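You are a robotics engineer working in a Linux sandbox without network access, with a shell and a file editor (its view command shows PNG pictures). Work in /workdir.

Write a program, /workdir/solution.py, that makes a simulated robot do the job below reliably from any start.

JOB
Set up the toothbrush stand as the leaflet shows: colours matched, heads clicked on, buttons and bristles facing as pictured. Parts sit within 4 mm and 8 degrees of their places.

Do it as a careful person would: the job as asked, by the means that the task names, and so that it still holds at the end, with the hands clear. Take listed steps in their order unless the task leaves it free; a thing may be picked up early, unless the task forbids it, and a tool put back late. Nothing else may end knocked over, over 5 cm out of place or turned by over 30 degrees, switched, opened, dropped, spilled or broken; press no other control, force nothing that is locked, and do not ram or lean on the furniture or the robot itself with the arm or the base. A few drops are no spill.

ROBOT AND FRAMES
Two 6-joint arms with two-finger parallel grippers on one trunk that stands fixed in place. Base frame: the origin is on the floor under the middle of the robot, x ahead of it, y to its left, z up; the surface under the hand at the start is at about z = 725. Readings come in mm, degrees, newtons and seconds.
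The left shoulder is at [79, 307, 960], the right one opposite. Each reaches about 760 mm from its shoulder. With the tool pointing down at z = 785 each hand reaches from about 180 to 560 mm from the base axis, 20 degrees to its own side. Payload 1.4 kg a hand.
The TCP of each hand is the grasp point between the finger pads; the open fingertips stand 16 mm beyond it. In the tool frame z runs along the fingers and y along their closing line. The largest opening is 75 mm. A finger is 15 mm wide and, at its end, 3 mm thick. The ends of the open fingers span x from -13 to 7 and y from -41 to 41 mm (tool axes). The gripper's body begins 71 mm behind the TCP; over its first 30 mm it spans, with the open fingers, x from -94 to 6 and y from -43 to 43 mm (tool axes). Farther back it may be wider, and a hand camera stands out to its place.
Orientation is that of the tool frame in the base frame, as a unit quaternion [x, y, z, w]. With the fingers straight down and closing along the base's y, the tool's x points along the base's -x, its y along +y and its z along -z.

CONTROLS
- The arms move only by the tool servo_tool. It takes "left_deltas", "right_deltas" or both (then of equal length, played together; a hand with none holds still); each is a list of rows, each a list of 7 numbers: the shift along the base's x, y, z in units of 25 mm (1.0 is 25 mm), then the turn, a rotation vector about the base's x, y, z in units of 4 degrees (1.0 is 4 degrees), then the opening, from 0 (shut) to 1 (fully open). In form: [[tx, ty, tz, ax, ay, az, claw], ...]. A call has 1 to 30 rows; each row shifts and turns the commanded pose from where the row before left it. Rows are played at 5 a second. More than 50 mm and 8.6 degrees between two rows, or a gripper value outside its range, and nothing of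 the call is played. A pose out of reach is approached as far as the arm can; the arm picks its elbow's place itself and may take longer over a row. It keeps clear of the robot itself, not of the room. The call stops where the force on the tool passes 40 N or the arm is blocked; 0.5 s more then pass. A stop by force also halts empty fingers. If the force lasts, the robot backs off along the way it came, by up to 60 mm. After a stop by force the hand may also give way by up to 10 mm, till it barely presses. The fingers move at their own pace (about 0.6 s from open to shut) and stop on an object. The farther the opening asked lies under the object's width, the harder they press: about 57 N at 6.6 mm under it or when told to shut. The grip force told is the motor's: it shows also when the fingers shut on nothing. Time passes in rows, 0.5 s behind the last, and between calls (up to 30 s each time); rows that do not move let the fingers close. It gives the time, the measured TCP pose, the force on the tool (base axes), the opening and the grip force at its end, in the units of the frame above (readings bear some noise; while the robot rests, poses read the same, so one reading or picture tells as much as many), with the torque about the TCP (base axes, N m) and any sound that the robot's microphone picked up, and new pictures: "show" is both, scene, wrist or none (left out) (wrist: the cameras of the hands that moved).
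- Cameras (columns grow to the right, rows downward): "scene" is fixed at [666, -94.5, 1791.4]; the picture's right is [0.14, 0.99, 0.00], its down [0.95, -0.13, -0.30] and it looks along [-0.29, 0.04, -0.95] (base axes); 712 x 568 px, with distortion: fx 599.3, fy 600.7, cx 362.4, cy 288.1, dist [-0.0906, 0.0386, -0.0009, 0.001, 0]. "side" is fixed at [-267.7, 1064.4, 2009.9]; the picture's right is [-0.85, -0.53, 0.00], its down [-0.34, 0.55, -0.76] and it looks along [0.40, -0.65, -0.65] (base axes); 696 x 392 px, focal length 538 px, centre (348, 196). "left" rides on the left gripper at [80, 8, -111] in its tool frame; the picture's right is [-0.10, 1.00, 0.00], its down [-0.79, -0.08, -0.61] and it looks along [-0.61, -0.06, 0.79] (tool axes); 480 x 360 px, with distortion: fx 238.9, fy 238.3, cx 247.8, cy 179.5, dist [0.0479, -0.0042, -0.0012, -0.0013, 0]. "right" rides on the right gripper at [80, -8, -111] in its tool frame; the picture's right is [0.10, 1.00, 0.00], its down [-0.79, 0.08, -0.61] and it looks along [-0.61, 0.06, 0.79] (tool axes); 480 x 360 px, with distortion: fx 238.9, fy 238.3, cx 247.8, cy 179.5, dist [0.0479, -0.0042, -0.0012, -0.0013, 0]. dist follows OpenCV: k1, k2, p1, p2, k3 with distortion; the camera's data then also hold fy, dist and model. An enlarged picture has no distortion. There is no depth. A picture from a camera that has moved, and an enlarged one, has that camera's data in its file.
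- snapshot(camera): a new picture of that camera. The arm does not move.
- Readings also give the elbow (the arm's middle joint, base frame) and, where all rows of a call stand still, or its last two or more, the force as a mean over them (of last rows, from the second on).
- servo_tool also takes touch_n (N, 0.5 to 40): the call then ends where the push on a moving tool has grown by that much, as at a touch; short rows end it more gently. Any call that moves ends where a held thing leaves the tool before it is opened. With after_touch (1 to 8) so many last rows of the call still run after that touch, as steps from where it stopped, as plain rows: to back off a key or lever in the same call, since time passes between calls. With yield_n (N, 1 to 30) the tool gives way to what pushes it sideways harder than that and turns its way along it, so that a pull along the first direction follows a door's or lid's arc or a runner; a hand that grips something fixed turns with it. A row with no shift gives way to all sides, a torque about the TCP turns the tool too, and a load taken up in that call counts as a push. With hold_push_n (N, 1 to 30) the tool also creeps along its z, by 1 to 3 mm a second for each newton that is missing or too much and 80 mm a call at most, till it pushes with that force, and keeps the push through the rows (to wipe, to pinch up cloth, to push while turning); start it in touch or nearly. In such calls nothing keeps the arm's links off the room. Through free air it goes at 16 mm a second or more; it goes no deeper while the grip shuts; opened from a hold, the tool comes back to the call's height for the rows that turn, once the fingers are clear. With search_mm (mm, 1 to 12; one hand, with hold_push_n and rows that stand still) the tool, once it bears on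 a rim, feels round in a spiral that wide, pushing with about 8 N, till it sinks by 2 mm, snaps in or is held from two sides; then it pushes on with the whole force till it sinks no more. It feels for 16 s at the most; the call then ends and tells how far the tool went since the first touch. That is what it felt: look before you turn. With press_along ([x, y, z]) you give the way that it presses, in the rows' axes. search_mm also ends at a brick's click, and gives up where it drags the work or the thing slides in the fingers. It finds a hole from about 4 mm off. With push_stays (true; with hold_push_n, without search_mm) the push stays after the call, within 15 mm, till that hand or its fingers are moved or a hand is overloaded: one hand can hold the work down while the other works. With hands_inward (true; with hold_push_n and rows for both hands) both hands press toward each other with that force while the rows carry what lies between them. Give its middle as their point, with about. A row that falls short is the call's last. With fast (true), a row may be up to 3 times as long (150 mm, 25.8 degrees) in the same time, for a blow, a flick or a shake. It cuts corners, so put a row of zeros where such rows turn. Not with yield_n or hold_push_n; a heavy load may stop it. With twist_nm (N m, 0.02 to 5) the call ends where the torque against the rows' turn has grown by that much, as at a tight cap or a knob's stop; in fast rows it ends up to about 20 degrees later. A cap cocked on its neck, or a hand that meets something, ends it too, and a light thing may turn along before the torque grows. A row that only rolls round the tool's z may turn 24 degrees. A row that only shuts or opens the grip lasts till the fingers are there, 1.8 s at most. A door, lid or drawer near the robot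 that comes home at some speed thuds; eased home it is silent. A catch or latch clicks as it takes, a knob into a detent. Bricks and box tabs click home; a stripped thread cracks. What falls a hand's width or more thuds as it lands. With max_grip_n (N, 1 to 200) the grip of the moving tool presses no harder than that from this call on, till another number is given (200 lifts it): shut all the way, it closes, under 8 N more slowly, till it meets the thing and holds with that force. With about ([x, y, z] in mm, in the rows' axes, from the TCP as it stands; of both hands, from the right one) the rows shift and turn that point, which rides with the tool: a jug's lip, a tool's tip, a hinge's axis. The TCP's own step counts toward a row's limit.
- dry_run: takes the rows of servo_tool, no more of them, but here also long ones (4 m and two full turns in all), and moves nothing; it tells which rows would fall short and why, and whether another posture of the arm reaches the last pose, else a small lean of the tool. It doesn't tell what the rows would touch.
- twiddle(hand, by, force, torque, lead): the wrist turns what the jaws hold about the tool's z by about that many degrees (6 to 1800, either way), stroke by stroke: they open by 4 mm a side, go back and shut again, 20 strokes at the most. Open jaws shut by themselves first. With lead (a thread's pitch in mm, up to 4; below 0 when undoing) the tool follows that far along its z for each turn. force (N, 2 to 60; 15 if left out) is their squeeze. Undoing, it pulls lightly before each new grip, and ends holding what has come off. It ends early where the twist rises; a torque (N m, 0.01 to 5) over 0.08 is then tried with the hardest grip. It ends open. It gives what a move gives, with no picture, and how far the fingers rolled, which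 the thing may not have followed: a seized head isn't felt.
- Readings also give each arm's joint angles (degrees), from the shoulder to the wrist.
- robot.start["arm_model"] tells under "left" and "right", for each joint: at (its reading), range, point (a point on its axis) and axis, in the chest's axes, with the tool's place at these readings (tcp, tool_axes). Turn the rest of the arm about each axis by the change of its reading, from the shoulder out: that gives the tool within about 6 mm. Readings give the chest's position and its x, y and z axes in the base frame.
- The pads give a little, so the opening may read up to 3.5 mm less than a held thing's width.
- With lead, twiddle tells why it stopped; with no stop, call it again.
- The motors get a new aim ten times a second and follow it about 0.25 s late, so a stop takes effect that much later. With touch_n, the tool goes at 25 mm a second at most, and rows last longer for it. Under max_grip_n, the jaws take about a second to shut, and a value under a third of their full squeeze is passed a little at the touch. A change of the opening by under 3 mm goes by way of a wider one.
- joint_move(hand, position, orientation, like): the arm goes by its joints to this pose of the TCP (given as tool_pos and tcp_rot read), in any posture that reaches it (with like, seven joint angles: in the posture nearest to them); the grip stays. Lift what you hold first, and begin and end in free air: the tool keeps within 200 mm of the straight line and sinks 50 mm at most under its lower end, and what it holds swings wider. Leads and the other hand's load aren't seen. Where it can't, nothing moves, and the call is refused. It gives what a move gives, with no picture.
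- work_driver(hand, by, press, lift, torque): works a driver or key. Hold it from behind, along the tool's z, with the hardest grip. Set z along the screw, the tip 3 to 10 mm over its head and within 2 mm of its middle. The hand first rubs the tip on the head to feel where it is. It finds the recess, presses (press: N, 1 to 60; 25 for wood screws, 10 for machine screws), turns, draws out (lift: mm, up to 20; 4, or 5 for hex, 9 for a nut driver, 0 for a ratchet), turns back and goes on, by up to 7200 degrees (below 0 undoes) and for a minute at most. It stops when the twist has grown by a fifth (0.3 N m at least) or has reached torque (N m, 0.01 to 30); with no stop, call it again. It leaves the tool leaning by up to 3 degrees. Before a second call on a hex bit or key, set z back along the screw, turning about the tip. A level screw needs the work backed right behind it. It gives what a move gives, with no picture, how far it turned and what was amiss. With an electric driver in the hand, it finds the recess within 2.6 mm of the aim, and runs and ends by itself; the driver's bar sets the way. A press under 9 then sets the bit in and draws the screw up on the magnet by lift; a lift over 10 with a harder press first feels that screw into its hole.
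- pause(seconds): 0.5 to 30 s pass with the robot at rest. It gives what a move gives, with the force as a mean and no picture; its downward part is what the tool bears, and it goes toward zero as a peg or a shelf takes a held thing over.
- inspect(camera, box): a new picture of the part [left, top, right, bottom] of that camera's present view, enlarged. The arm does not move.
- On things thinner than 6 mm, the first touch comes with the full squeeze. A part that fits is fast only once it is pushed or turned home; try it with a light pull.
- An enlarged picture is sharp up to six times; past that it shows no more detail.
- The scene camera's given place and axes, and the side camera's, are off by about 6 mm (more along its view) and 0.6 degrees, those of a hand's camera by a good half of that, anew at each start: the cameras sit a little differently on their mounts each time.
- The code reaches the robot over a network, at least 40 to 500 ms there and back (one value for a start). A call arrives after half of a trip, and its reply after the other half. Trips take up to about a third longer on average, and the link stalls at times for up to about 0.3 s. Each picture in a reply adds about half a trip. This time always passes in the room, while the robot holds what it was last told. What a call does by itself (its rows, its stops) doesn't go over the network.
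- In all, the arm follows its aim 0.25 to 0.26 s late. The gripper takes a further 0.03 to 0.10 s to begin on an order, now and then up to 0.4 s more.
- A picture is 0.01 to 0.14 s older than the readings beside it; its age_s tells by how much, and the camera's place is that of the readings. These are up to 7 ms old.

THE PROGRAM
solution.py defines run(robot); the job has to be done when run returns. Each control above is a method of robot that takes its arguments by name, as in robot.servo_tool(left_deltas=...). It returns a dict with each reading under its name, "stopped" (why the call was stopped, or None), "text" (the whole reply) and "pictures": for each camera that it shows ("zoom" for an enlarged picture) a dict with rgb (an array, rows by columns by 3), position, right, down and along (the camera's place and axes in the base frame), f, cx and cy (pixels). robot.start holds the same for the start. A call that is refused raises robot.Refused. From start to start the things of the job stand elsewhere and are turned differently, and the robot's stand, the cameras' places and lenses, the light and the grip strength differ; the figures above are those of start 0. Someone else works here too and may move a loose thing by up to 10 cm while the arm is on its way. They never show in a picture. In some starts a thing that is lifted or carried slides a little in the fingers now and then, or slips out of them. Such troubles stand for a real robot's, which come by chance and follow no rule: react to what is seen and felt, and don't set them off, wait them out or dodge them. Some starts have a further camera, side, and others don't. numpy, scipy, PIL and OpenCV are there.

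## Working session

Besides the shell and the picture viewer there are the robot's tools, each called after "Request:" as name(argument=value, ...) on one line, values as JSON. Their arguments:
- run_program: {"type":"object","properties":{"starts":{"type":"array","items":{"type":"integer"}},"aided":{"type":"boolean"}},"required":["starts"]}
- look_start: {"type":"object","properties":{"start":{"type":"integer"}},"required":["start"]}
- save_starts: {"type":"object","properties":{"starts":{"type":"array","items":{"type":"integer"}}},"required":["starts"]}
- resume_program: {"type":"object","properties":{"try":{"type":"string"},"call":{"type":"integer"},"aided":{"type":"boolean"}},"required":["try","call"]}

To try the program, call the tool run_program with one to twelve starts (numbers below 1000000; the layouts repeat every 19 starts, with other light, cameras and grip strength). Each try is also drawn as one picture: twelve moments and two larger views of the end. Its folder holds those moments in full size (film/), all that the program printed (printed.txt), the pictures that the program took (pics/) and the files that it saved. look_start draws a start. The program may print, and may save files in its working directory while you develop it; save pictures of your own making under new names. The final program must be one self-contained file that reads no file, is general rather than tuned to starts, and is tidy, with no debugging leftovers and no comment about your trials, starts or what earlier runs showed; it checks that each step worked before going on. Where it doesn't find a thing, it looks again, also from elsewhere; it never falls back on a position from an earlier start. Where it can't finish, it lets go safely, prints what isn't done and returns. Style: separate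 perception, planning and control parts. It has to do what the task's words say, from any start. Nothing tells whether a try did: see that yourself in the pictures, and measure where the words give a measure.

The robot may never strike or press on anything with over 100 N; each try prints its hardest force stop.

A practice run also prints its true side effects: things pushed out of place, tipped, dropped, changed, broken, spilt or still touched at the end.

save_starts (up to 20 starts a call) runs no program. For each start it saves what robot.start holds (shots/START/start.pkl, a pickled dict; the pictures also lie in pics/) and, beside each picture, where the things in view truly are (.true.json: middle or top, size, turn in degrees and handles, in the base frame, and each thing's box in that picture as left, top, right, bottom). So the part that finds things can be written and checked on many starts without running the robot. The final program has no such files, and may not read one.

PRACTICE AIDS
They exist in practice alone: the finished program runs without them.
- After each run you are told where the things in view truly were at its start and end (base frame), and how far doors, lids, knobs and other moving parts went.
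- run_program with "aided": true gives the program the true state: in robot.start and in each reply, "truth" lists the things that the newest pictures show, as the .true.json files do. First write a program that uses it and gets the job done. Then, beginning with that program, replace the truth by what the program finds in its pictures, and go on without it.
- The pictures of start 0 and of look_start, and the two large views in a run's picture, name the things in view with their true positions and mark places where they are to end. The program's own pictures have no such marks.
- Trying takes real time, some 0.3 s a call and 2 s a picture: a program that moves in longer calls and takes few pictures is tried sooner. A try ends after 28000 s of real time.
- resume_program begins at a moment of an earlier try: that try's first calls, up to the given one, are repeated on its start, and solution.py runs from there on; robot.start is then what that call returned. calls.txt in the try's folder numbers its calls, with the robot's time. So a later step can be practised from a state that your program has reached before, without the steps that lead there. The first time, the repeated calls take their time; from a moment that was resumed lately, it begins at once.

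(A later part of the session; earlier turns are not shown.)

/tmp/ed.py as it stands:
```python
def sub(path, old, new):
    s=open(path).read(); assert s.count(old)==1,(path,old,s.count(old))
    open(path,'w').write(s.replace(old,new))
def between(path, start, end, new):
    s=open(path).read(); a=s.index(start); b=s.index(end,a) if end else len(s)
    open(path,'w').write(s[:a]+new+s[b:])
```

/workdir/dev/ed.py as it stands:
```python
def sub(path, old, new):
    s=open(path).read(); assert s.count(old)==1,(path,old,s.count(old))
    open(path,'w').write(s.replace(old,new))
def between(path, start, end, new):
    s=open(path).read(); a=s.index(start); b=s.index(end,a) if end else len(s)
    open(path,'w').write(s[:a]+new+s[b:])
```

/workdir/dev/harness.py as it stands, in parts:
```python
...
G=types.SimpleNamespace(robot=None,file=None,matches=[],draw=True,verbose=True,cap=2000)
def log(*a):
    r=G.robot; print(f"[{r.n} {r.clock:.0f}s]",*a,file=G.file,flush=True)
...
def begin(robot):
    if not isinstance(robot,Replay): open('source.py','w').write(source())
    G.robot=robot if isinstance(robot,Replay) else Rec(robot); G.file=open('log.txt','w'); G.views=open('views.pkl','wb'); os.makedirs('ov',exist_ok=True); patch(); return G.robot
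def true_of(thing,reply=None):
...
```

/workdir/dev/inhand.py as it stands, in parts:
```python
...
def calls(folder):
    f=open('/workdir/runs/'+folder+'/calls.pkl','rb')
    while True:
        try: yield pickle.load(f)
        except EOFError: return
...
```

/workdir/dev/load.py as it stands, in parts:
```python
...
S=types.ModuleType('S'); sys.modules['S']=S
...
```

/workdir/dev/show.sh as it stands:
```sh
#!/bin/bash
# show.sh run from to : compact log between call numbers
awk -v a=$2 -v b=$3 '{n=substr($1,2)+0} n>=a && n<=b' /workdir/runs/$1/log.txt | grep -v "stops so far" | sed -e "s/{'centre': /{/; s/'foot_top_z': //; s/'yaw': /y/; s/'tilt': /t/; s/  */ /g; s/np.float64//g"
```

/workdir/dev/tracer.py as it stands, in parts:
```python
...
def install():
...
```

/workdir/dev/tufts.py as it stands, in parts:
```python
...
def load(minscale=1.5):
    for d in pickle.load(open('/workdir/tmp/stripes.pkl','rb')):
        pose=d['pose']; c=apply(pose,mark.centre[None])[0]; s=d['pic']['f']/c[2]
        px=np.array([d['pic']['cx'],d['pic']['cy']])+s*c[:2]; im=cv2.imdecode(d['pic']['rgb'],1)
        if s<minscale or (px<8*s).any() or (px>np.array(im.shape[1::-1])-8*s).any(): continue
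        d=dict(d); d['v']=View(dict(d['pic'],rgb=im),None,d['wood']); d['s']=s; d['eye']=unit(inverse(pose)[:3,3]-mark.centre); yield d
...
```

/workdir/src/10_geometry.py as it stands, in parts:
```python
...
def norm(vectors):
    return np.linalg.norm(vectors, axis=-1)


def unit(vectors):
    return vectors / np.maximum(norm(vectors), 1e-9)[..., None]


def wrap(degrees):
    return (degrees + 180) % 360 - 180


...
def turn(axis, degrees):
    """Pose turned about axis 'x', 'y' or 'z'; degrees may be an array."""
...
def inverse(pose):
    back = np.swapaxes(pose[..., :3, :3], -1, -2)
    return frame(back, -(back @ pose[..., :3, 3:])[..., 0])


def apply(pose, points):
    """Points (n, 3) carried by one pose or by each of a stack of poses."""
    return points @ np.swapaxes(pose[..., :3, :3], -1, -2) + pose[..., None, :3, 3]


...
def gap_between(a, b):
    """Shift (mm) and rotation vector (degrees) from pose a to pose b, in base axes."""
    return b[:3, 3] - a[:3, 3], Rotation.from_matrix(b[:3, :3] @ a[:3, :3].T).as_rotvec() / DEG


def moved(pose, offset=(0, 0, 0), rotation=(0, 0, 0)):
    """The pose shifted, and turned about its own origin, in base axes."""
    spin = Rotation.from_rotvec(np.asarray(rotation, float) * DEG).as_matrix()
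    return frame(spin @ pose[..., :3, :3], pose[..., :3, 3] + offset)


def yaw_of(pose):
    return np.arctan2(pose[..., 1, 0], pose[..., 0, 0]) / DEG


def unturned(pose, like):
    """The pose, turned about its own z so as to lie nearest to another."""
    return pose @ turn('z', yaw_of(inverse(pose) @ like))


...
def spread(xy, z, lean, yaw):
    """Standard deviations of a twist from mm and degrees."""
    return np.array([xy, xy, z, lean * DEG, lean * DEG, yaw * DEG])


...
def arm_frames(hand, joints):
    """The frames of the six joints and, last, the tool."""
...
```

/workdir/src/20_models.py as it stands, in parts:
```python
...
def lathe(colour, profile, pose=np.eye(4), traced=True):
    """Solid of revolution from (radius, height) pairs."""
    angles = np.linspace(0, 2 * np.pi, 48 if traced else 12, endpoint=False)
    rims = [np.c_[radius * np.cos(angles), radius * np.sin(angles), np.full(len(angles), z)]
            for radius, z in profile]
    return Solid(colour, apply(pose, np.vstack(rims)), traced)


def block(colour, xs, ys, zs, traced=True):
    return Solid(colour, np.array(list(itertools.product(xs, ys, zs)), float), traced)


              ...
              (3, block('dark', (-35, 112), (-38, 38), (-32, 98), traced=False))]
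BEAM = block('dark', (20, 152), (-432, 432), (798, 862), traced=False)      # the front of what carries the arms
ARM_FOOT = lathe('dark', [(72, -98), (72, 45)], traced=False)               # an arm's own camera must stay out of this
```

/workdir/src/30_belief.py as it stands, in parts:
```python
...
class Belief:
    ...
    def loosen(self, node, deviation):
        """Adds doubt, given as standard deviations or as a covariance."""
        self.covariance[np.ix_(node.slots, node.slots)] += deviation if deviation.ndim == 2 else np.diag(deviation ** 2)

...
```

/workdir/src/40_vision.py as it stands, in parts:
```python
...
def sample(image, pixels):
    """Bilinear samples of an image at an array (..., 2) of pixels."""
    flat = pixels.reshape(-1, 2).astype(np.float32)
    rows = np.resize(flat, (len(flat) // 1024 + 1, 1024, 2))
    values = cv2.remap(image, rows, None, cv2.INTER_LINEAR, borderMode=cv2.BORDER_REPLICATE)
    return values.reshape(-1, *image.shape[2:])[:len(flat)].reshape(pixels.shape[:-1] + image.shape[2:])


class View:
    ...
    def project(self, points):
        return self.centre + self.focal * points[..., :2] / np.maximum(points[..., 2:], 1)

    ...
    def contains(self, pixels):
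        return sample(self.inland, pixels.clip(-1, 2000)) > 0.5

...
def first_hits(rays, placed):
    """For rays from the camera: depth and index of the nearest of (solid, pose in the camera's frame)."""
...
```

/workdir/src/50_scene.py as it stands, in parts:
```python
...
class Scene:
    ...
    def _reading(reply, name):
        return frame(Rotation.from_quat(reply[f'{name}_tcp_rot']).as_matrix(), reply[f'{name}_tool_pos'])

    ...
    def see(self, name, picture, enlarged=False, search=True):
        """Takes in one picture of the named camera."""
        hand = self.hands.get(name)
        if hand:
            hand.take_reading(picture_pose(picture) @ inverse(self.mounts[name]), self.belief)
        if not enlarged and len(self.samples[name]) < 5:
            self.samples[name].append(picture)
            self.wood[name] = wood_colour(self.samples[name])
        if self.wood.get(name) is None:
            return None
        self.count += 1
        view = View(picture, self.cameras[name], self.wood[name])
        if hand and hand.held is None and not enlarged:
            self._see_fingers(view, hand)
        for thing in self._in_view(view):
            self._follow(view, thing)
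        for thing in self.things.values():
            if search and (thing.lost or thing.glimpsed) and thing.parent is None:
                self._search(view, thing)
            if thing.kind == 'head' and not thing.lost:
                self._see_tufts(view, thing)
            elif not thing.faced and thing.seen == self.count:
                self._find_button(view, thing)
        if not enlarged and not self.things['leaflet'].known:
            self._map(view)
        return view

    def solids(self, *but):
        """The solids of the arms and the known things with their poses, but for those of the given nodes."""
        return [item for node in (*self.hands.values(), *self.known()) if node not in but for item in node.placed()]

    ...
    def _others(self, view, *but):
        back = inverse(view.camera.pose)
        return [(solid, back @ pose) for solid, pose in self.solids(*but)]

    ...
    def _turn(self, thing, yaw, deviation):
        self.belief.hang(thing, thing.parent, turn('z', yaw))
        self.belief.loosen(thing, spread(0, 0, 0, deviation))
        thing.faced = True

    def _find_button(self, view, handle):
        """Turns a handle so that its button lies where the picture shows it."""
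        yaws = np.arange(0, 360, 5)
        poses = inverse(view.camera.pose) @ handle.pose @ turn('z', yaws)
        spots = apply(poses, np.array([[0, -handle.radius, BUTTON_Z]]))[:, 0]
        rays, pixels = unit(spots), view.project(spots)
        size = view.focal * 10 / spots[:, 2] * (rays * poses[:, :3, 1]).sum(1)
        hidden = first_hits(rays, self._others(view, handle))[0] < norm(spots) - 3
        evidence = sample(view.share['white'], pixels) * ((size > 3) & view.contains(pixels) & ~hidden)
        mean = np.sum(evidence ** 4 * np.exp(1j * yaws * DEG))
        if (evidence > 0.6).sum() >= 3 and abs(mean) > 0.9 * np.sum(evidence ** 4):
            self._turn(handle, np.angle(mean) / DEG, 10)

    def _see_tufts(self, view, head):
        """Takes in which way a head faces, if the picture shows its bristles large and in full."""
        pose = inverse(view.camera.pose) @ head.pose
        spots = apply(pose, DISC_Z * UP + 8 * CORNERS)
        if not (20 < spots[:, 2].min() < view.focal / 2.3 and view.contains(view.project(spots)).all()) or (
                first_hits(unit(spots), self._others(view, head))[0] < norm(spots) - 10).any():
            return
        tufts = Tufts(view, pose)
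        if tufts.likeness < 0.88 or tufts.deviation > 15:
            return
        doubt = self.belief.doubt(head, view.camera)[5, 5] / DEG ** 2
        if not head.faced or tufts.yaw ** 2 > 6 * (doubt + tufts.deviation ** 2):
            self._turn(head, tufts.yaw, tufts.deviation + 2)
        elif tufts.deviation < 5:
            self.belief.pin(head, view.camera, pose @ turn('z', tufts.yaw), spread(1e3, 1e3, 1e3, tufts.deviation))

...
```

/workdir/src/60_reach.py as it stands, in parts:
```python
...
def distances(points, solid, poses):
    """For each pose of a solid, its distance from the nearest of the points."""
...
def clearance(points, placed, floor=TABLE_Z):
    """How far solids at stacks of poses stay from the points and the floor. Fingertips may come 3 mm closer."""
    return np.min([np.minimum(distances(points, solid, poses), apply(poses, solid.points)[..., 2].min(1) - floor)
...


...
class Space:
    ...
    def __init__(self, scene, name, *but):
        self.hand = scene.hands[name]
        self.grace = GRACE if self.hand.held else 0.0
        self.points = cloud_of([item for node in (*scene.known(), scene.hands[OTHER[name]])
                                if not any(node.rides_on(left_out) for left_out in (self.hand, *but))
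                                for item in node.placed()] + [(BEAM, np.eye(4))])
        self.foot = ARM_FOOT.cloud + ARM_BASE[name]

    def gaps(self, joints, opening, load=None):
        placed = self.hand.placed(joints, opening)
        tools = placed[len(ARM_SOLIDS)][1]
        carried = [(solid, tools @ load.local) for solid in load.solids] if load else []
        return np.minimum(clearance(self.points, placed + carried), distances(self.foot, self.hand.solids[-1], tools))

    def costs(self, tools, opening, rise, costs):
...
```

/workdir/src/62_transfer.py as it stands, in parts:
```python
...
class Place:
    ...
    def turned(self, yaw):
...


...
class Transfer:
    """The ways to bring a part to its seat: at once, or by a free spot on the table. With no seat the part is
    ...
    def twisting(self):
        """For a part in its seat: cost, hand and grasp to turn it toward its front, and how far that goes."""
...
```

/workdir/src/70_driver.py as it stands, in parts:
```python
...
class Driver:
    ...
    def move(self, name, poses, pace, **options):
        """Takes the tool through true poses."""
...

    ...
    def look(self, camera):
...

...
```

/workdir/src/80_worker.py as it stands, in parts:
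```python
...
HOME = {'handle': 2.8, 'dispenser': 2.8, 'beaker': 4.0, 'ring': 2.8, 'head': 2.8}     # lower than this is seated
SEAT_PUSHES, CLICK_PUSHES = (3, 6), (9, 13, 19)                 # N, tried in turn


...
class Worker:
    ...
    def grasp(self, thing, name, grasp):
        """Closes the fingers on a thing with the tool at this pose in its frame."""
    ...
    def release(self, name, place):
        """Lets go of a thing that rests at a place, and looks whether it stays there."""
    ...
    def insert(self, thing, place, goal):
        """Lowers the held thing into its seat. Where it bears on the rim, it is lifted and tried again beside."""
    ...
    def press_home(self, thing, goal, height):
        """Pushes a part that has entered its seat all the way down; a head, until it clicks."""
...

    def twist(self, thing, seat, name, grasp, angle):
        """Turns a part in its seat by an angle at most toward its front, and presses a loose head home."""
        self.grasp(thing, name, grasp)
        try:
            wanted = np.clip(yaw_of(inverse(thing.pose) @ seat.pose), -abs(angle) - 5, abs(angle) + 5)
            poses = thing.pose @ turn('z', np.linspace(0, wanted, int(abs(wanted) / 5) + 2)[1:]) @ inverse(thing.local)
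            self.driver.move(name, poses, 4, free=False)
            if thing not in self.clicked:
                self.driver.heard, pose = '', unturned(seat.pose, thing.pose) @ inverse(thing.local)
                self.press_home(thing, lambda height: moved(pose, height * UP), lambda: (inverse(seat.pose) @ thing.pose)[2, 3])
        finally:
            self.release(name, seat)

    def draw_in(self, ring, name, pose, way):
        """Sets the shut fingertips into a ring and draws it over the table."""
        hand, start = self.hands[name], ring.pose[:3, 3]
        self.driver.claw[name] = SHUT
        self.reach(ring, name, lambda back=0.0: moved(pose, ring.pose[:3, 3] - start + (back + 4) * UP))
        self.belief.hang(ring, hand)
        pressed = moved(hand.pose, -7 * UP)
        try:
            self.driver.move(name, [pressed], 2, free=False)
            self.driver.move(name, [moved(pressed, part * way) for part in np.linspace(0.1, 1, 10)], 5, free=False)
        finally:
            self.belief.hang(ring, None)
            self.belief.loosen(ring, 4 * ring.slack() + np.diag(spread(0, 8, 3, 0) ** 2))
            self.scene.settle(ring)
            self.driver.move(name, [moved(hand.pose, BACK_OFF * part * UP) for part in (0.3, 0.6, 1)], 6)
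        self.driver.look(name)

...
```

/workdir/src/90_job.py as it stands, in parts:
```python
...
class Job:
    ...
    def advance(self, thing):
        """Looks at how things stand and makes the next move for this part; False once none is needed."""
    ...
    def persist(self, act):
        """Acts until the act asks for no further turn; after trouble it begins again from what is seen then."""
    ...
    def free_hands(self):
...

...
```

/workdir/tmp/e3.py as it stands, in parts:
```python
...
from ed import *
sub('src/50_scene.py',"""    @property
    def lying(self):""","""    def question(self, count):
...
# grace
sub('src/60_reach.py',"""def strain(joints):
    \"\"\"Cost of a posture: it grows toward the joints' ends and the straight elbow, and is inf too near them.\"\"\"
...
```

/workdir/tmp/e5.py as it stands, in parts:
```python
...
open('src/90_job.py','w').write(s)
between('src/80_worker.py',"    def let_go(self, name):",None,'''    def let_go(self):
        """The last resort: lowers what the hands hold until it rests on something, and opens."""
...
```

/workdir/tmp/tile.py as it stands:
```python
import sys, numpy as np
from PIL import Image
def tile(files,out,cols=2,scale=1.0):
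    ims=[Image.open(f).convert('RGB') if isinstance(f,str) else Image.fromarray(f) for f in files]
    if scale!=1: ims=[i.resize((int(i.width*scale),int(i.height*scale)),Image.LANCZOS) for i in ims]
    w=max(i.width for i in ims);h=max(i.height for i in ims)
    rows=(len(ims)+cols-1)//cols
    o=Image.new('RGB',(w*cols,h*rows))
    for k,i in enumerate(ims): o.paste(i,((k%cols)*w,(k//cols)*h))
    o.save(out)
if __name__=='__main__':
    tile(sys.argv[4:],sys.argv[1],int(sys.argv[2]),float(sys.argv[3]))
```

```bash
cd /workdir; dev/show.sh 018_start108 257 276 | cut -c1-200; dev/show.sh 018_start110 168 177 | cut -c1-200; cat > tmp/rows.py <<'E'
import sys; sys.path.insert(0,'/workdir/dev')
from load import *
run,a,b=sys.argv[1],int(sys.argv[2]),int(sys.argv[3])
f=open(f'runs/{run}/calls.pkl','rb'); n=-1; last=None
while n<b:
    name,k,r=pickle.load(f); n+=1
    if name=='servo_tool' or name=='start':
        if n>=a:
            for h in HANDS:
                if h+'_deltas' in k:
                    d=np.array(k[h+'_deltas']); print(n,h,len(d),'asked',(d[:,:3].sum(0)*25).round(1),(d[:,3:6].sum(0)*4).round(1),'went',*[x.round(1) for x in gap_between(S.Scene._reading(last,h),S.Scene._reading(r,h))],r[h+'_tool_pos'],r[h+'_force'])
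        last=r
E
python3 tmp/rows.py 018_start108 258 276
```

```text
[257 652s] see right z stan:286/0.92/4 puhand:139/0.97/1 grhand:119/0.96/1 orhand:110/0.99/0 beak:45/0.64/2 fihead:99/0.89/0 rack:21/1.00/2
[257 652s] LOOK AT purple handle [ 0.04 -0.9 0.43] [365. 18. 812.] lean0 y-108 sd 0.9 {[367.0, 11.0, 811.0], y-109.0, t0, [737.0, 885.0]}
[257 652s] PLAN green ring 1.5 right hd9 t30 at[ 328. -273. 743.] 1s 
[260 666s] see right stan:99/0.79/5w rack:100/0.98/2 beak:35/0.77/2w thhead:56/0.84/0 fihead:45/0.89/1 grring:41/1.00/1 puring:21/1.00/0 sehead:21/0.95/0
[261 670s] !! ["right hand out of reach, approached as far as the arm can: row 10 (row 10: the arm would meet the robot's body; short by 4.0 mm and 0.0 degrees)"]
[262 670s] see right rack:91/0.97/2 stan:70/0.80/2w beak:30/0.83/0 grring:38/1.00/1 fihead:32/1.00/1 thhead:27/0.85/0 puring:19/1.00/0 -
[263 670s] see right z grring:120/0.99/1
[263 670s] TROUBLE in align : the work has shifted
[264 674s] Trouble: the work has shifted.
[264 674s] STATE 264
[265 674s] see scene disp:140/0.99/2 stan:60/1.00/0 beak:58/0.91/4 rack:39/1.00/0 puhand:33/0.97/0 hold:84/1.00/1 thhead:44/0.93/1 sehead:19/0.89/0 - grring:18/0.94/0 - puring:13/1.00/0 -
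[265 674s] PLAN green ring 1.4 right hd8 t30 at[ 328. -273. 743.] 1s 
[266 674s] see right stan:123/0.86/5 rack:92/0.99/3 beak:35/0.77/1w puhand:30/0.97/0 fihead:39/0.97/0 thhead:37/0.81/3w grring:32/0.91/0 puring:18/1.00/0 -
[267 681s] !! ["right hand out of reach, approached as far as the arm can: row 15 (row 15: the arm would meet the robot's body; short by 8.0 mm and 0.0 degrees)"]
[268 681s] see right rack:90/0.98/3 stan:67/0.81/1 beak:29/0.86/1 grring:38/1.00/1 fihead:33/0.97/0 thhead:27/0.89/1 puring:19/1.00/0 -
[269 681s] see right z grring:120/1.00/1
[269 681s] TROUBLE in align : the work has shifted
[270 684s] Trouble: the work has shifted.
[270 684s] STATE 270
[271 684s] see scene disp:140/0.99/1 stan:60/1.00/0 beak:58/0.91/2 rack:39/1.00/0 puhand:33/0.97/0 hold:84/1.00/0 thhead:43/0.91/2w orhand:9/0.89/0 - sehead:19/0.84/0 - grring:18/0.94/0 - puring:13/1.
[271 684s] PLAN green ring 1.4 right hd8 t30 at[ 328. -273. 743.] 1s 
[271 684s] way right 24 4.5s
[272 684s] see right stan:124/0.82/4 rack:93/0.98/2 beak:37/0.81/4w puhand:28/0.93/0 fihead:40/0.97/1 grring:32/0.94/1 thhead:34/0.79/1w puring:19/0.95/0 - sehead:9/1.00/0 -
[274 699s] see right rack:78/0.97/2 stan:53/0.85/2 beak:23/1.00/1 grring:39/0.95/1 thhead:23/0.83/0 fihead:20/0.95/0 puring:14/1.00/0 -
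[275 699s] see right z grring:120/1.00/1
[275 699s] aligned [ 0.2 -0.1 1. ] [-0.2 -0.4 -0.1] 
[168 413s] see right stan:131/0.92/3 puhand:70/0.94/0 rack:25/1.00/1 fihead:87/0.87/0 disp:21/0.67/2 hold:67/0.96/2 beak:13/0.92/1 - grring:32/0.97/7
[170 417s] see right stan:93/0.97/2 rack:53/1.00/2 beak:40/0.78/1w fihead:66/0.97/0 hold:53/0.94/3 puhand:15/0.73/0 - grring:40/1.00/1 sehead:33/1.00/0
[171 417s] see right z grring:120/0.98/0
[171 417s] aligned [0.2 0.3 1.2] [-0.1 -0.7 0.1] 
[172 421s] !! ["right hand out of reach, approached as far as the arm can: row 1 (row 1: the arm would meet the robot's body; short by 3.0 mm and 0.0 degrees)"]
[173 421s] see right z grring:120/0.99/1
[173 421s] TROUBLE in align : the work has shifted
[174 424s] Trouble: the work has shifted.
[174 424s] STATE 174
[175 424s] see scene stan:173/0.95/4 rack:117/1.00/1 beak:93/0.98/0 disp:89/0.91/54 puhand:73/0.96/5 grhand:54/0.93/0 orhand:56/0.93/1 thhead:41/0.95/0 sehead:37/0.76/0 fihead:33/0.91/0 orring:26/0.96
[175 424s] PLAN green ring 1.4 right hd40 t20 at[ 287. -263. 743.] 1s 
[176 424s] see right stan:100/0.97/4 rack:72/1.00/1 beak:57/0.96/3 puhand:39/0.87/3 sehead:77/0.88/1 fihead:66/0.85/0 hold:57/0.89/5 grring:34/1.00/1
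258 right 30 asked [  28.4 -315.5   -6.5] [-0.7  7.8 -2.8] went [  28.1 -314.6   -9.6] [-1.2  7.8 -2.9] [352.5, -218.7, 858.5] [-1.1, -0.9, 0.7]
259 right 6 asked [-28.  -42.7 -21.3] [ 0.4  1.5 -0.3] went [-28.7 -43.1 -21. ] [ 0.2  1.3 -0.6] [323.8, -261.8, 837.5] [-0.6, 0.0, 0.5]
261 right 13 asked [-16.2 -18.7 -64.2] [ 0.6  1.4 -0. ] went [-15.1 -17.6 -39.2] [0.6 1.6 0.2] [308.7, -279.4, 798.3] [-0.2, 0.2, 0.3]
264 right 7 asked [-21.5  -3.   39.3] [0.1 0.  0.2] went [-24.   -3.   36.1] [-0.1  0.4 -0.1] [284.7, -282.4, 834.4] [-0.2, 0.9, 0.1]
267 right 18 asked [ 22.3   2.2 -62.3] [ 0.2 -0.2 -0.3] went [ 24.1   1.6 -36. ] [ 0.2 -0.9 -0.1] [308.8, -280.8, 798.4] [-0.3, -0.5, 0.0]
270 right 7 asked [-19.8  -3.   41.3] [ 0.3 -0.2  0.3] went [-21.6  -2.7  38.6] [ 0.3  0.5 -0. ] [287.2, -283.5, 837.0] [-0.2, -1.2, -0.7]
273 right 25 asked [ 22.    3.4 -64.3] [-0.1  0.2 -0.7] went [ 21.7   3.5 -63.6] [-0.2  0.  -0.6] [308.9, -280.0, 773.4] [0.4, 0.5, 0.5]
276 right 6 asked [ 19.2   2.5 -31. ] [-0.3 -0.3 -0.1] went [ 19.3   2.  -30.5] [-0.4 -0.2  0.1] [328.2, -278.0, 742.9] [-0.5, 0.0, 1.2]
```

```bash
cd /workdir; cat dev/offline.py; echo ------; cat dev/lyingtest.py; echo -----; cat dev/searchtest.py; echo ----; cat dev/data.py; echo ----; cat dev/resume.py
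```

```text
from load import *
from calib import truth_things,nodes_from_truth
import time
def errors(sc,s):
    T=nodes_from_truth(truth_things(s)); out=[]
    for t in sc.things.values():
        if t.kind=='leaflet': continue
        if not t.known: out.append(t.name+' ???'); continue
        c=[n for n in T if n.name.split()[0]==t.kind and (t.kind!='handle' or n.name.endswith(t.label))]
        n=min(c,key=lambda n:norm(n.pose[:3,3]-t.pose[:3,3])); d=t.pose[:3,3]-n.pose[:3,3]
        y=wrap(yaw_of(t.pose)-yaw_of(n.pose)) if t.kind in('stand','rack','handle','head') else 0
        out.append(f"{t.name[:2] if t.label else ''}{t.kind[:4]} {d[0]:.0f},{d[1]:.0f},{d[2]:.0f}"+(f" y{y:.0f}" if abs(y)>1.5 else '')+('' if t.faced else ' unfaced')+(' LOST' if t.lost else ''))
    return ' | '.join(out)
if __name__=='__main__':
  for s in map(int,sys.argv[1].split(',')):
    D=pickle.load(open(f'/workdir/runs/008_start{s}/data.pkl','rb')); st=pickle.load(open(f'/workdir/shots/{s}/start.pkl','rb'))
    sc=Scene(st); t0=time.time(); log=[]
    def see(n,p):
        k={t.name:(t.known,t.pose[:3,3].copy()) for t in sc.things.values()}; sc.see(n,p)
        log.append(n[:2]+':'+','.join(t.name.replace(' ','')[:8]+('!' if k[t.name][0] else '') for t in sc.known() if (not k[t.name][0] or norm(k[t.name][1]-t.pose[:3,3])>25) and t.kind!='head'))
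    for n in ('scene','left','right'): see(n,st['pictures'][n])
    for sh in D['shots'][:int(sys.argv[2])]:
        sc.read(sh['read']); see(sh['name'].split('_')[1],sh['pic'])
    for t in sc.known('handle'): sc.settle(t)
    t1=time.time(); b=sc.find_leaflet(); L=sc.things['leaflet'].pose
    print(s,f'{t1-t0:.1f}s {time.time()-t1:.1f}s',' '.join(log)); print('   ',errors(sc,s)); print('    leaflet',round(b,2),L[:2,3],yaw_of(L).round())
    w,wh=sc.plan[1:]/(sc.plan[0]+.05); im=(np.stack([w+wh,w*.6+wh,wh],-1).clip(0,1)*255).astype('u1').copy()
    q=apply(L,np.array([[-210.,0,0],[210,0,0]])); cv2.line(im,*[(int((p[1]+700)/5),int((p[0]-100)/5)) for p in q],(255,0,0),1)
    Image.fromarray(im[::-1,::-1]).save(f'/workdir/tmp/plan{s}.png')
------
"lyingtest.py kinds n : plans for fallen parts at random places"
from load import *
import time
STATES={'head':('017_start101',464,'third head'),'ring':('017_start101',260,'purple ring'),'handle':('017_start105',69,'orange handle'),'dispenser':('017_start101',539,'dispenser'),'beaker':('017_start105',394,'beaker'),'head2':('017_start106',499,'third head')}
def state(run,n):
    j=pickle.load(open(f'/workdir/runs/{run}/state_{n}.pkl','rb'))
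    for t in j.things.values():
        f=Thing(t.kind,t.label); t.plain,t.patches,t.clues,t.refuted=f.plain,f.patches,[],[]
    for h in j.scene.hands.values(): h.held=None
    return j
def describe(g):
    y=g[:3,1]; hd=np.arctan2(y[1],y[0])/DEG-90; z=(turn('z',-hd)@g)[:3,2]; return f"hd{wrap(hd):.0f} t{np.arctan2(z[0],-z[2])/DEG:.0f}"
if __name__=='__main__':
  for kind in sys.argv[1].split(','):
    run,n,name=STATES[kind]; j=state(run,n); sc=j.scene; th=j.things[name]; seat=j.seats[th]; rnd=np.random.default_rng(1); th.parent=None; th.known=False
    pts=cloud_of([i for t in sc.known() for i in t.placed()]); print(kind,'stand',table_pose(j.things['stand'].pose).round())
    for i in range(int(sys.argv[2])):
        while 1:
            p=np.r_[rnd.uniform((300,-400),(620,400)),TABLE_Z+th.radius]; yaw=rnd.uniform(-180,180); roll=rnd.choice([100,260])
            th.local=shift(*p)@turn('z',yaw)@turn('x',LYING[th.kind])@turn('z',roll)@shift(*-th.middle); th.parent=None
            gap=cdist(cloud_of([(s,th.local) for s in th.solids]),pts).min()
            if sc.inland(p)>th.middle[2] and gap>5: break
        th.known=th.faced=True; out=f'{p[:2].round()} top->{wrap(yaw-90):4.0f} gap {gap:3.0f}:'; t0=time.time()
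        for step in range(5):
            cost,hand,g=Transfer(sc,th,seat).taking()
            out+=f' take {cost:.1f}'
            if not np.isfinite(cost): out+=' FAIL'; break
            H=sc.hands[hand]; tool=th.pose@g; out+=f' {hand} {describe(tool)} (g{np.arccos(-g[2,2])/DEG:.0f})'
            H.local=tool; H.held=th; th.parent=H; th.local=inverse(g)
            T=Transfer(sc,th,seat); cost,place=T.setting(); what='seat' if place and place.base else 'spot'
            if not np.isfinite(cost): (cost,place),what=(T.laying(),'lay') if th.lying else (Transfer(sc,th,None).setting(),'aside')
            out+=f' -> {what} {cost:.1f}'; H.held=None; th.parent=None
            if not np.isfinite(cost): out+=' FAIL'; break
            th.local=place.pose
            if place.base: out+=f' off {yaw_of(place.local):.0f} OK'; break
            out+=f' {place.pose[:2,3].round()};'
        print(out,f'{time.time()-t0:.0f}s',flush=True)
-----
"searchtest.py RUN name from to : runs the search on recorded views"
from data import *
import time
def run(run,name,a,b,draw=False):
    sc=None; th=None
    for d in frames([run],lambda d:a<=d['n']<=b):
        if sc is None:
            sc=Scene.__new__(Scene); sc.belief=Belief(); sc.count=5; sc.things={}; sc.hands={}
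            cam=sc.belief.add(Node('cam',np.eye(4)),np.zeros(6))
            kind,label=(name.split()[::-1]+[None])[:2]; th=sc.belief.add(Thing(kind,label),np.zeros(6)); th.seen=1
        v,back,nodes,others=setup(d); v.camera=cam; sc.belief.reset(cam,None,d['cam'],d['camdoubt']); sc.edges=d['edges']; sc.count+=1
        for t in nodes: t.known=t.name not in d['lost']; t.seen=1
        sc.things={t.name:t for t in nodes if t.name!=name}; sc.things[name]=th
        sc._others=lambda view,*but:others(next((t for t in nodes if t.name==name),None))
        t0=time.time()
        if th.known: sc._follow(v,th)
        sc._search(v,th)
        if th.seen==sc.count:
            T=d['truth'] or []; T=T['things'] if isinstance(T,dict) else T; m=apply(th.pose,th.middle[None])[0]
            c=min([x for x in T if x['name']==KEY[th.kind]],key=lambda x:norm(x['centre']-m),default=None)
            print('  ',d['n'],d['name'],'z'*d['zoom'],m.round(),f'lean {lean_of(th.pose):.0f}','glimpsed' if th.glimpsed else 'SURE',c and (c['centre'],c['tilt']),f'{time.time()-t0:.1f}s')
            if not th.glimpsed: return
CASES=[('017_start101','purple handle',125,135),('017_start101','purple ring',261,272),('017_start101','third head',465,480),('017_start101','dispenser',540,550),
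('017_start104','beaker',57,70),('017_start104','orange handle',134,146),('017_start104','orange ring',286,296),('017_start104','first head',413,466),('017_start104','green handle',560,690),('017_start104','orange handle',770,790),('017_start104','second head',770,805),
('017_start105','orange handle',70,80),('017_start105','green ring',136,146),('017_start105','third head',293,330),('017_start105','beaker',395,425),
('017_start106','orange ring',257,285),('017_start106','third head',500,520),('017_start106','third head',598,690),('017_start106','dispenser',700,710)]
if __name__=='__main__':
    for c in (CASES[eval('np.s_[%s]'%sys.argv[1])] if len(sys.argv)>1 else CASES): print(c,flush=True); run(*c)
----
"Recorded pictures with the belief after each and the truth."
from bench import *
def _all(path):
    f=open(path,'rb')
    while True:
        try: yield pickle.load(f)
        except (EOFError,pickle.UnpicklingError): return
def frames(runs,want=lambda d:True):
    for run in runs:
        if os.path.exists(f'/workdir/tmp/bench_{run}.pkl'):
            yield from filter(want,frames_([run])); continue
        views={d['n']:d for d in _all(f'/workdir/runs/{run}/views.pkl') if d['n']}
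        for n,(name,k,r) in enumerate(_all(f'/workdir/runs/{run}/calls.pkl')):
            if n in views and r['pictures']:
                d=dict(views[n],run=run,pic=list(r['pictures'].values())[0],truth=r.get('truth'))
                if want(d): yield d
----
"Development: goes on from a kept state (dev/resume.json)."
from droptest import *
def run(robot):
    cfg=json.load(open('/workdir/dev/resume.json'))
    robot=begin(robot); install(); keep_states(); G.base=cfg['call']; G.cap=robot.start['clock']+cfg.get('seconds',400)
    j=G.job=pickle.load(open(f"/workdir/runs/{cfg['try']}/state_{cfg['call']}.pkl",'rb')); j.worker.driver.robot=robot; j.worker.driver.reply=robot.start
    try:
        for name in cfg['parts']: log('RESULT',name,j.persist(lambda:j.advance(j.things[name])))
    except Exception: log(traceback.format_exc()); print(traceback.format_exc())
    log('END')
```

```bash
cd /workdir; cp -r src tmp/src_before_twist; cat > tmp/e1.py <<'E'
import sys; sys.path.insert(0,'dev')
from ed import *
sub('src/60_reach.py',"        self.foot = ARM_FOOT.cloud + ARM_BASE[name]\n","        self.body = np.vstack([ARM_FOOT.cloud + ARM_BASE[name], BEAM.cloud + BEAM_MARGIN])\n")
sub('src/60_reach.py',"""        return np.minimum(clearance(self.points, placed + carried), distances(self.foot, self.hand.solids[-1], tools))
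""","""        camera = distances(self.body, self.hand.solids[-1], arm_frames(self.hand.name, joints)[-1])
        return np.minimum(clearance(self.points, placed + carried), camera)
""")
sub('src/20_models.py',"""BEAM = block('dark', (20, 152), (-432, 432), (798, 862), traced=False)      # the front of what carries the arms
ARM_FOOT = lathe('dark', [(72, -98), (72, 45)], traced=False)               # an arm's own camera must stay out of this
""","""# The front of what carries the arms. The robot keeps a hand's camera a margin off it, and out of the arm's foot.
BEAM, BEAM_MARGIN = block('dark', (20, 152), (-432, 432), (798, 862), traced=False), (11, 0, 11)
ARM_FOOT = lathe('dark', [(72, -98), (72, 45)], traced=False)
""")
between('src/80_worker.py',"    def twist(self, thing, seat","    def draw_in(",'''    def twist(self, thing, seat, name, grasp, angle):
        """Turns a part in its seat by an angle at most toward its front. A head is pressed down meanwhile, so that
        its handle stays as it is, and home if it was loose."""
        self.grasp(thing, name, grasp)
        try:
            wanted = np.clip(yaw_of(inverse(thing.pose) @ seat.pose), -abs(angle) - 5, abs(angle) + 5)
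            poses = thing.pose @ turn('z', np.linspace(0, wanted, int(abs(wanted) / 5) + 2)) @ inverse(thing.local)
            push = TWIST_PUSH if thing.kind == 'head' else 0
            self.driver.move(name, poses, 4, force=-push * UP, free=False)
            if thing not in self.clicked:
                self.driver.heard, pose = '', unturned(seat.pose, thing.pose) @ inverse(thing.local)
                self.press_home(thing, lambda height: moved(pose, height * UP), lambda: (inverse(seat.pose) @ thing.pose)[2, 3])
        finally:
            if thing.kind == 'head':
                self.belief.loosen(seat.base, spread(0, 0, 0, 8))
            self.release(name, seat)

''')
sub('src/80_worker.py',"SEAT_PUSHES, CLICK_PUSHES = (3, 6), (9, 13, 19)                 # N, tried in turn\n","SEAT_PUSHES, CLICK_PUSHES, TWIST_PUSH = (3, 6), (9, 13, 19), 8          # N; several are tried in turn\n")
E
python3 tmp/e1.py
cat > dev/twisttest.py <<'E'
"Development: does the handle follow when its head is twisted?"
from tracer import *
def run(robot):
    robot=begin(robot); install(); G.cap=1500
    try:
        j=S.Job(robot); w=j.worker; H,h=j.things['green handle'],j.things['first head']
        j.persist(w.look_around); j.persist(j.arrange_stand); j.free_hands()
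        j.persist(lambda:j.advance(H)); j.persist(lambda:j.advance(h))
        def truth(tag):
            w.driver.look('scene'); a,b=true_of(H),true_of(h); log('RESULT',tag,'handle',a and a['yaw'],'head',b and b['yaw'],'belief',round(yaw_of(H.pose)),round(yaw_of(h.pose)))
        truth('start'); seat=j.seats[h]
        for push,yaw in ((8,50),(8,0),(4,-50),(12,0),(8,-60),(0,0)):
            S.TWIST_PUSH=push
            def act():
                place=seat.turned(yaw); cost,*t=S.Transfer(j.scene,h,place).twisting(); w.twist(h,place,*t)
            j.persist(act); truth(f'push {push} to {yaw}')
    except Exception: log(traceback.format_exc()); print(traceback.format_exc())
    log('END')
E
dev/use.sh dev twisttest; python3 -c "
import sys; sys.path.insert(0,'dev'); import twisttest"
```

```text
(no output)
```

Request:
run_program(starts=[110,107,102], aided=true)

```text
start 110: the program ran to its end; ended at 444 s after 216 calls; force stops 0; side effects: none; picture: runs/019_start110/film.png
truly, at the start (base frame, mm): toothbrush stand middle [440.0, -96.0, 755.0], turned -76.0 degrees; toothbrush handle middle [324.0, 129.0, 805.0], turned -86.0 degrees; marker ring middle [281.0, -247.0, 729.0], turned 56.0 degrees; toothbrush handle middle [315.0, 258.0, 805.0], turned -86.0 degrees; marker ring middle [535.0, -474.0, 729.0], turned 29.0 degrees; toothbrush handle middle [320.0, 193.0, 805.0], turned -86.0 degrees; marker ring middle [550.0, -94.0, 729.0], turned 98.0 degrees; toothpaste dispenser middle [668.0, 162.0, 783.0], turned -52.0 degrees; rinsing beaker middle [598.0, -366.0, 763.0], turned 63.0 degrees; brush head middle [447.0, -313.0, 768.0], turned -103.0 degrees; brush head middle [436.0, -362.0, 768.0], turned -103.0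 degrees; brush head middle [424.0, -411.0, 768.0], turned -103.0 degrees; handle holder middle [320.0, 193.0, 735.0], turned -86.0 degrees; brush head rack middle [411.0, -356.0, 736.0], turned -103.0 degrees
truly, at the end (base frame, mm): toothbrush stand middle [440.0, -96.0, 755.0], turned -76.0 degrees; toothbrush handle middle [410.0, 18.0, 811.0], turned -63.0 degrees; marker ring middle [281.0, -247.0, 729.0], turned 56.0 degrees; toothbrush handle middle [315.0, 258.0, 805.0], turned -86.0 degrees; marker ring middle [535.0, -474.0, 729.0], turned 29.0 degrees; toothbrush handle middle [320.0, 193.0, 805.0], turned -86.0 degrees; marker ring middle [550.0, -94.0, 729.0], turned 98.0 degrees; toothpaste dispenser middle [668.0, 162.0, 783.0], turned -52.0 degrees; rinsing beaker middle [598.0, -366.0, 763.0], turned 63.0 degrees; brush head middle [407.0, 17.0, 903.0], turned -80.0 degrees; brush head middle [435.0, -362.0, 768.0], turned -103.0 degrees; brush head middle [424.0, -411.0, 768.0], turned -103.0 degrees; handle holder middle [320.0, 193.0, 735.0], turned -86.0 degrees; brush head rack middle [411.0, -357.0, 736.0], turned -103.0 degrees

start 107: the program ran to its end; ended at 554 s after 236 calls; force stops 0; side effects: none; picture: runs/019_start107/film.png
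truly, at the start (base frame, mm): toothbrush stand middle [492.0, -55.0, 755.0], turned -95.0 degrees; toothbrush handle middle [297.0, 132.0, 805.0], turned -84.0 degrees; marker ring middle [249.0, -82.0, 729.0], turned -6.0 degrees; toothbrush handle middle [283.0, 261.0, 805.0], turned -84.0 degrees; marker ring middle [313.0, -407.0, 729.0], turned 49.0 degrees; toothbrush handle middle [290.0, 197.0, 805.0], turned -84.0 degrees; marker ring middle [390.0, 0.0, 729.0], turned 87.0 degrees; toothpaste dispenser middle [480.0, 166.0, 783.0], turned -122.0 degrees; rinsing beaker middle [502.0, -325.0, 763.0], turned 122.0 degrees; brush head middle [309.0, -188.0, 768.0], turned -96.0 degrees; brush head middle [303.0, -238.0, 768.0], turned -96.0 degrees; brush head middle [298.0, -288.0, 768.0], turned -96.0 degrees; handle holder middle [290.0, 197.0, 735.0], turned -84.0 degrees; brush head rack middle [278.0, -235.0, 736.0], turned -96.0 degrees; leaflet middle [758.0, -49.0, 858.0], turned -96.0 degrees
truly, at the end (base frame, mm): toothbrush stand middle [492.0, -55.0, 755.0], turned -95.0 degrees; toothbrush handle middle [502.0, 63.0, 811.0], turned -46.0 degrees; marker ring middle [249.0, -82.0, 729.0], turned -6.0 degrees; toothbrush handle middle [283.0, 261.0, 805.0], turned -84.0 degrees; marker ring middle [313.0, -407.0, 729.0], turned 49.0 degrees; toothbrush handle middle [290.0, 197.0, 805.0], turned -84.0 degrees; toothpaste dispenser middle [480.0, 166.0, 783.0], turned -122.0 degrees; rinsing beaker middle [502.0, -325.0, 763.0], turned 122.0 degrees; brush head middle [499.0, 63.0, 903.0], turned -92.0 degrees; brush head middle [303.0, -239.0, 768.0], turned -96.0 degrees; brush head middle [298.0, -288.0, 768.0], turned -96.0 degrees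; leaflet middle [758.0, -49.0, 858.0], turned -96.0 degrees; handle holder middle [290.0, 197.0, 735.0], turned -84.0 degrees; brush head rack middle [278.0, -236.0, 736.0], turned -96.0 degrees
Trouble: no free way for the left arm.

start 102: the program ran to its end; ended at 524 s after 238 calls; force stops 0; side effects: none; picture: runs/019_start102/film.png
truly, at the start (base frame, mm): toothbrush stand middle [548.0, -15.0, 755.0], turned -13.0 degrees; toothbrush handle middle [520.0, 228.0, 805.0], turned -64.0 degrees; marker ring middle [542.0, -360.0, 729.0], turned 139.0 degrees; toothbrush handle middle [463.0, 345.0, 805.0], turned -64.0 degrees; marker ring middle [348.0, -273.0, 729.0], turned 151.0 degrees; toothbrush handle middle [491.0, 286.0, 805.0], turned -64.0 degrees; marker ring middle [332.0, -407.0, 729.0], turned 139.0 degrees; toothpaste dispenser middle [556.0, 143.0, 783.0], turned -124.0 degrees; rinsing beaker middle [637.0, -245.0, 763.0], turned -31.0 degrees; brush head middle [497.0, -152.0, 768.0], turned -75.0 degrees; brush head middle [510.0, -200.0, 768.0], turned -75.0 degrees; brush head middle [522.0, -248.0, 768.0], turned -75.0 degrees; handle holder middle [491.0, 286.0, 735.0], turned -64.0 degrees
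truly, at the end (base frame, mm): toothbrush stand middle [489.0, 5.0, 755.0], turned -31.0 degrees; toothbrush handle middle [388.0, 66.0, 811.0], turned 12.0 degrees; marker ring middle [542.0, -360.0, 729.0], turned 139.0 degrees; toothbrush handle middle [463.0, 345.0, 805.0], turned -64.0 degrees; marker ring middle [348.0, -273.0, 729.0], turned 151.0 degrees; toothbrush handle middle [491.0, 286.0, 805.0], turned -64.0 degrees; marker ring middle [332.0, -407.0, 729.0], turned 139.0 degrees; toothpaste dispenser middle [556.0, 143.0, 783.0], turned -124.0 degrees; rinsing beaker middle [637.0, -245.0, 763.0], turned -31.0 degrees; brush head middle [386.0, 63.0, 903.0], turned -34.0 degrees; brush head middle [510.0, -200.0, 768.0], turned -75.0 degrees; brush head middle [522.0, -248.0, 768.0], turned -75.0 degrees; handle holder middle [491.0, 286.0, 735.0], turned -64.0 degrees; brush head rack middle [485.0, -206.0, 736.0], turned -75.0 degrees
```

```bash
cd /workdir; for s in 110 107 102; do grep -E "RESULT|TWIST|TROUBLE|SLIDE" runs/019_start$s/log.txt | cut -c1-110; echo; done
```

```text
[12 22s] SLIDES job 10.3 [ 448. -110.  -76.] [] 0s
[94 207s] RESULT start handle -75.0 head -75.0 belief -76 -75
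[94 207s] TWIST first head 0.1 right by 49.5 hd15 t20 at[417.   4. 892.] {'centre': [407.0, 17.0, 903.0], 'yaw
[119 256s] RESULT push 8 to 50 handle -71.0 head -25.0 belief -76 -26
[119 256s] TWIST first head 0.1 right by -50.0 hd64 t20 at[418.   3. 892.] {'centre': [409.0, 15.0, 903.0], 'y
[138 288s] RESULT push 8 to 0 handle -77.0 head -74.0 belief -77 -75
[138 288s] TWIST first head 0.2 left by -51.5 hd15 t20 at[418.   4. 892.] {'centre': [407.0, 17.0, 903.0], 'ya
[159 338s] RESULT push 4 to -50 handle -89.0 head -125.0 belief -78 -126
[159 338s] TWIST first head 0.2 left by 49.1 hd-36 t20 at[419.   5. 892.] {'centre': [409.0, 19.0, 903.0], 'ya
[178 373s] RESULT push 12 to 0 handle -84.0 head -76.0 belief -85 -77
[178 373s] TWIST first head 0.2 left by -62.9 hd13 t20 at[419.   3. 892.] {'centre': [408.0, 17.0, 903.0], 'ya
[197 406s] RESULT push 8 to -60 handle -92.0 head -139.0 belief -86 -140
[197 406s] TWIST first head 0.2 left by 58.6 hd-50 t20 at[419.   5. 892.] {'centre': [410.0, 21.0, 903.0], 'ya
[216 442s] RESULT push 0 to 0 handle -63.0 head -80.0 belief -65 -81

[17 78s] TROUBLE in way : no free way for the left arm
[21 119s] SLIDES job 15.8 [491. -61. -95.] [] 5s
[101 293s] RESULT start handle -95.0 head -96.0 belief -94 -96
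[101 293s] TWIST first head 0.9 right by 51.2 hd-6 t40 at[496.  56. 890.] {'centre': [500.0, 62.0, 903.0], 'ya
[127 351s] RESULT push 8 to 50 handle -83.0 head -46.0 belief -93 -46
[127 351s] TWIST first head 0.6 left by -48.1 hd24 t30 at[497.  55. 891.] {'centre': [500.0, 59.0, 903.0], 'ya
[148 402s] RESULT push 8 to 0 handle -88.0 head -89.0 belief -87 -88
[148 402s] TWIST first head 0.1 left by -52.7 hd2 t20 at[498.  56. 891.] {'centre': [499.0, 62.0, 903.0], 'yaw
[169 440s] RESULT push 4 to -50 handle -95.0 head -141.0 belief -88 -141
[169 440s] TWIST first head 0.1 left by 49.6 hd-51 t20 at[499.  56. 891.] {'centre': [500.0, 64.0, 903.0], 'ya
[192 480s] RESULT push 12 to 0 handle -90.0 head -92.0 belief -90 -92
[192 480s] TWIST first head 0.2 left by -59.9 hd-2 t20 at[498.  55. 891.] {'centre': [499.0, 62.0, 903.0], 'ya
[213 515s] RESULT push 8 to -60 handle -97.0 head -152.0 belief -90 -152
[213 515s] TWIST first head 0.2 left by 59.6 hd-62 t19 at[499.  57. 891.] {'centre': [501.0, 65.0, 903.0], 'ya
[236 552s] RESULT push 0 to 0 handle -46.0 head -92.0 belief -90 -92

[12 22s] SLIDES job 37.7 [546. -10. -13.] [(array([478.,   8., -35.]), np.float64(8.4), [])] 8s
[12 22s] SLIDE left hd-10 t30 at[-10.   0.  40.] [478.   8. -35.]
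[115 259s] RESULT start handle -31.0 head -31.0 belief -31 -31
[115 259s] TWIST first head 0.5 left by 50.1 hd-111 t20 at[387.  71. 892.] {'centre': [388.0, 63.0, 903.0], 'y
[139 316s] RESULT push 8 to 50 handle -21.0 head 18.0 belief -31 18
[139 316s] TWIST first head 0.3 right by -49.0 hd88 t21 at[386.  69. 892.] {'centre': [389.0, 62.0, 903.0], 'y
[162 371s] RESULT push 8 to 0 handle -27.0 head -31.0 belief -27 -29
[162 371s] TWIST first head 0.1 right by -49.5 hd61 t20 at[385.  68. 892.] {'centre': [387.0, 62.0, 903.0], 'y
[179 407s] RESULT push 4 to -50 handle -38.0 head -79.0 belief -27 -79
[179 407s] TWIST first head 0.1 right by 49.7 hd11 t20 at[384.  69. 892.] {'centre': [385.0, 65.0, 903.0], 'ya
[196 440s] RESULT push 12 to 0 handle -33.0 head -30.0 belief -33 -29
[196 440s] TWIST first head 0.3 right by -62.5 hd71 t20 at[385.  69. 892.] {'centre': [387.0, 63.0, 903.0], 'y
[219 484s] RESULT push 8 to -60 handle -43.0 head -96.0 belief -34 -95
[219 484s] TWIST first head 0.3 right by 62.9 hd5 t20 at[384.  69. 892.] {'centre': [385.0, 66.0, 903.0], 'yaw
[238 521s] RESULT push 0 to 0 handle 12.0 head -34.0 belief -31 -33
```

```bash
cd /workdir; cat > tmp/e2.py <<'E'
import sys; sys.path.insert(0,'dev')
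from ed import *
sub('src/50_scene.py',"""            elif not thing.faced and thing.seen == self.count:
                self._find_button(view, thing)
""","""            elif thing.kind == 'handle' and thing.seen == self.count:
                self._see_button(view, thing)
""")
between('src/50_scene.py',"    def _find_button(","    def _see_tufts(",'''    def _see_button(self, view, handle):
        """Turns a handle so that its button lies where the picture shows it; doubts its front if it is missing."""
        yaws = np.arange(-180, 180, 5)
        poses = inverse(view.camera.pose) @ handle.pose @ turn('z', yaws)
        spots = apply(poses, np.array([[0, -handle.radius, BUTTON_Z]]))[:, 0]
        rays, pixels = unit(spots), view.project(spots)
        size = view.focal * 10 / spots[:, 2] * (rays * poses[:, :3, 1]).sum(1)
        size *= view.contains(pixels) & (first_hits(rays, self._others(view, handle))[0] > norm(spots) - 3)
        evidence = sample(view.share['white'], pixels) * (size > 3)
        mean = np.sum(evidence ** 4 * np.exp(1j * yaws * DEG))
        yaw = np.angle(mean) / DEG

        def in_full_view(yaw):
            return size[np.abs(wrap(yaws - yaw)) < 33].min() > 6

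        if (evidence > 0.6).sum() >= 3 and abs(mean) > 0.9 * np.sum(evidence ** 4):
            if not handle.faced or (abs(yaw) > 10 and in_full_view(yaw)):
                self._turn(handle, yaw, 10)
        if not isinstance(handle.parent, Hand) and in_full_view(0) and evidence[np.abs(yaws) < 33].max() < 0.3:
            handle.faced = False

''')
E
python3 tmp/e2.py; cat dev/bench.py | head -40
```

```text
"bench.py [kinds]: matches on the dumped pictures, by kind"
from load import *
import collections
KEY={'stand':'toothbrush stand','holder':'handle holder','rack':'brush head rack','dispenser':'toothpaste dispenser','beaker':'rinsing beaker','handle':'toothbrush handle','ring':'marker ring','head':'brush head'}
def frames_(runs,zoom=None):
    for run in runs:
        for d in pickle.load(open(f'/workdir/tmp/bench_{run}.pkl','rb')):
            if zoom is not None and d['zoom']!=zoom: continue
            d['run']=run; yield d
_T={}
def setup(d):
    v=View(dict(d['pic'],rgb=cv2.imdecode(d['pic']['rgb'],1)),None,d['wood']); back=inverse(d['cam']); nodes=[]
    for n,(kind,label,pose,faced,par) in d['things'].items():
        t=_T.get(n) or _T.setdefault(n,Thing(kind,label)); t.local,t.faced,t.par=pose,faced,par; nodes.append(t)
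    hands=[]
    for n,(e,r,o) in d['hands'].items():
        h=_T.get(n) or _T.setdefault(n,Hand(n,r)); h.errors,h.reading,h.opening=e,r,o; hands.append(h)
    others=lambda t:[(s,back@p) for x in nodes+hands if x is not t for s,p in x.placed()]
    return v,back,nodes,others
def truth(d,t):
    T=d['truth'] or []; T=T['things'] if isinstance(T,dict) else T
    c=[x for x in T if x['name']==KEY[t.kind] and norm(np.array(x['centre'][:2])-t.pose[:2,3])<22]
    return min(c,key=lambda x:norm(np.array(x['centre'][:2])-t.pose[:2,3])) if c else None
RUNS=['013_start38','013_start36','013_start30','013_start21']
if __name__=='__main__':
    kinds=sys.argv[1].split(','); st=collections.defaultdict(list)
    for i,d in enumerate(frames_(RUNS)):
        if i%int((sys.argv+['1'])[2]): continue
        if not any(k in kinds for k,*_ in d['things'].values()): continue
        v,back,nodes,others=setup(d)
        for t in nodes:
            if t.kind not in kinds: continue
            m=Match(v,t.shape,back@t.pose,np.diag(spread(1,1,.7,6 if t.kind in('head','handle') else 1)**2),others(t))
            if m.count<20: continue
            tr=truth(d,t); e=wrap(yaw_of(t.pose@from_twist(m.twist))-tr['yaw']) if tr and not t.round else np.nan
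            sd=np.sqrt(np.linalg.inv(m.information+np.diag(spread(1,1,.7,60)**-2))[5,5])/DEG
            st[t.kind,'held' if t.par in HANDS else '','zoom' if d['zoom'] else '',d['name'] in HANDS].append((m.support,m.count,e,sd,d['n'],int(d['run'][-2:])))
    for k,a in sorted(st.items()):
        a=np.array(a); ok=(a[:,0]>.75)&(a[:,3]<3)&np.isfinite(a[:,2])
        print(k,len(a),'support',np.percentile(a[:,0],(10,25,50)).round(2),'count',np.median(a[:,1]),'yaw',ok.sum(),np.percentile(a[ok,2],(2,16,50,84,98)).round(1) if ok.any() else '',np.median(a[ok,3]).round(1) if ok.any() else '')
```

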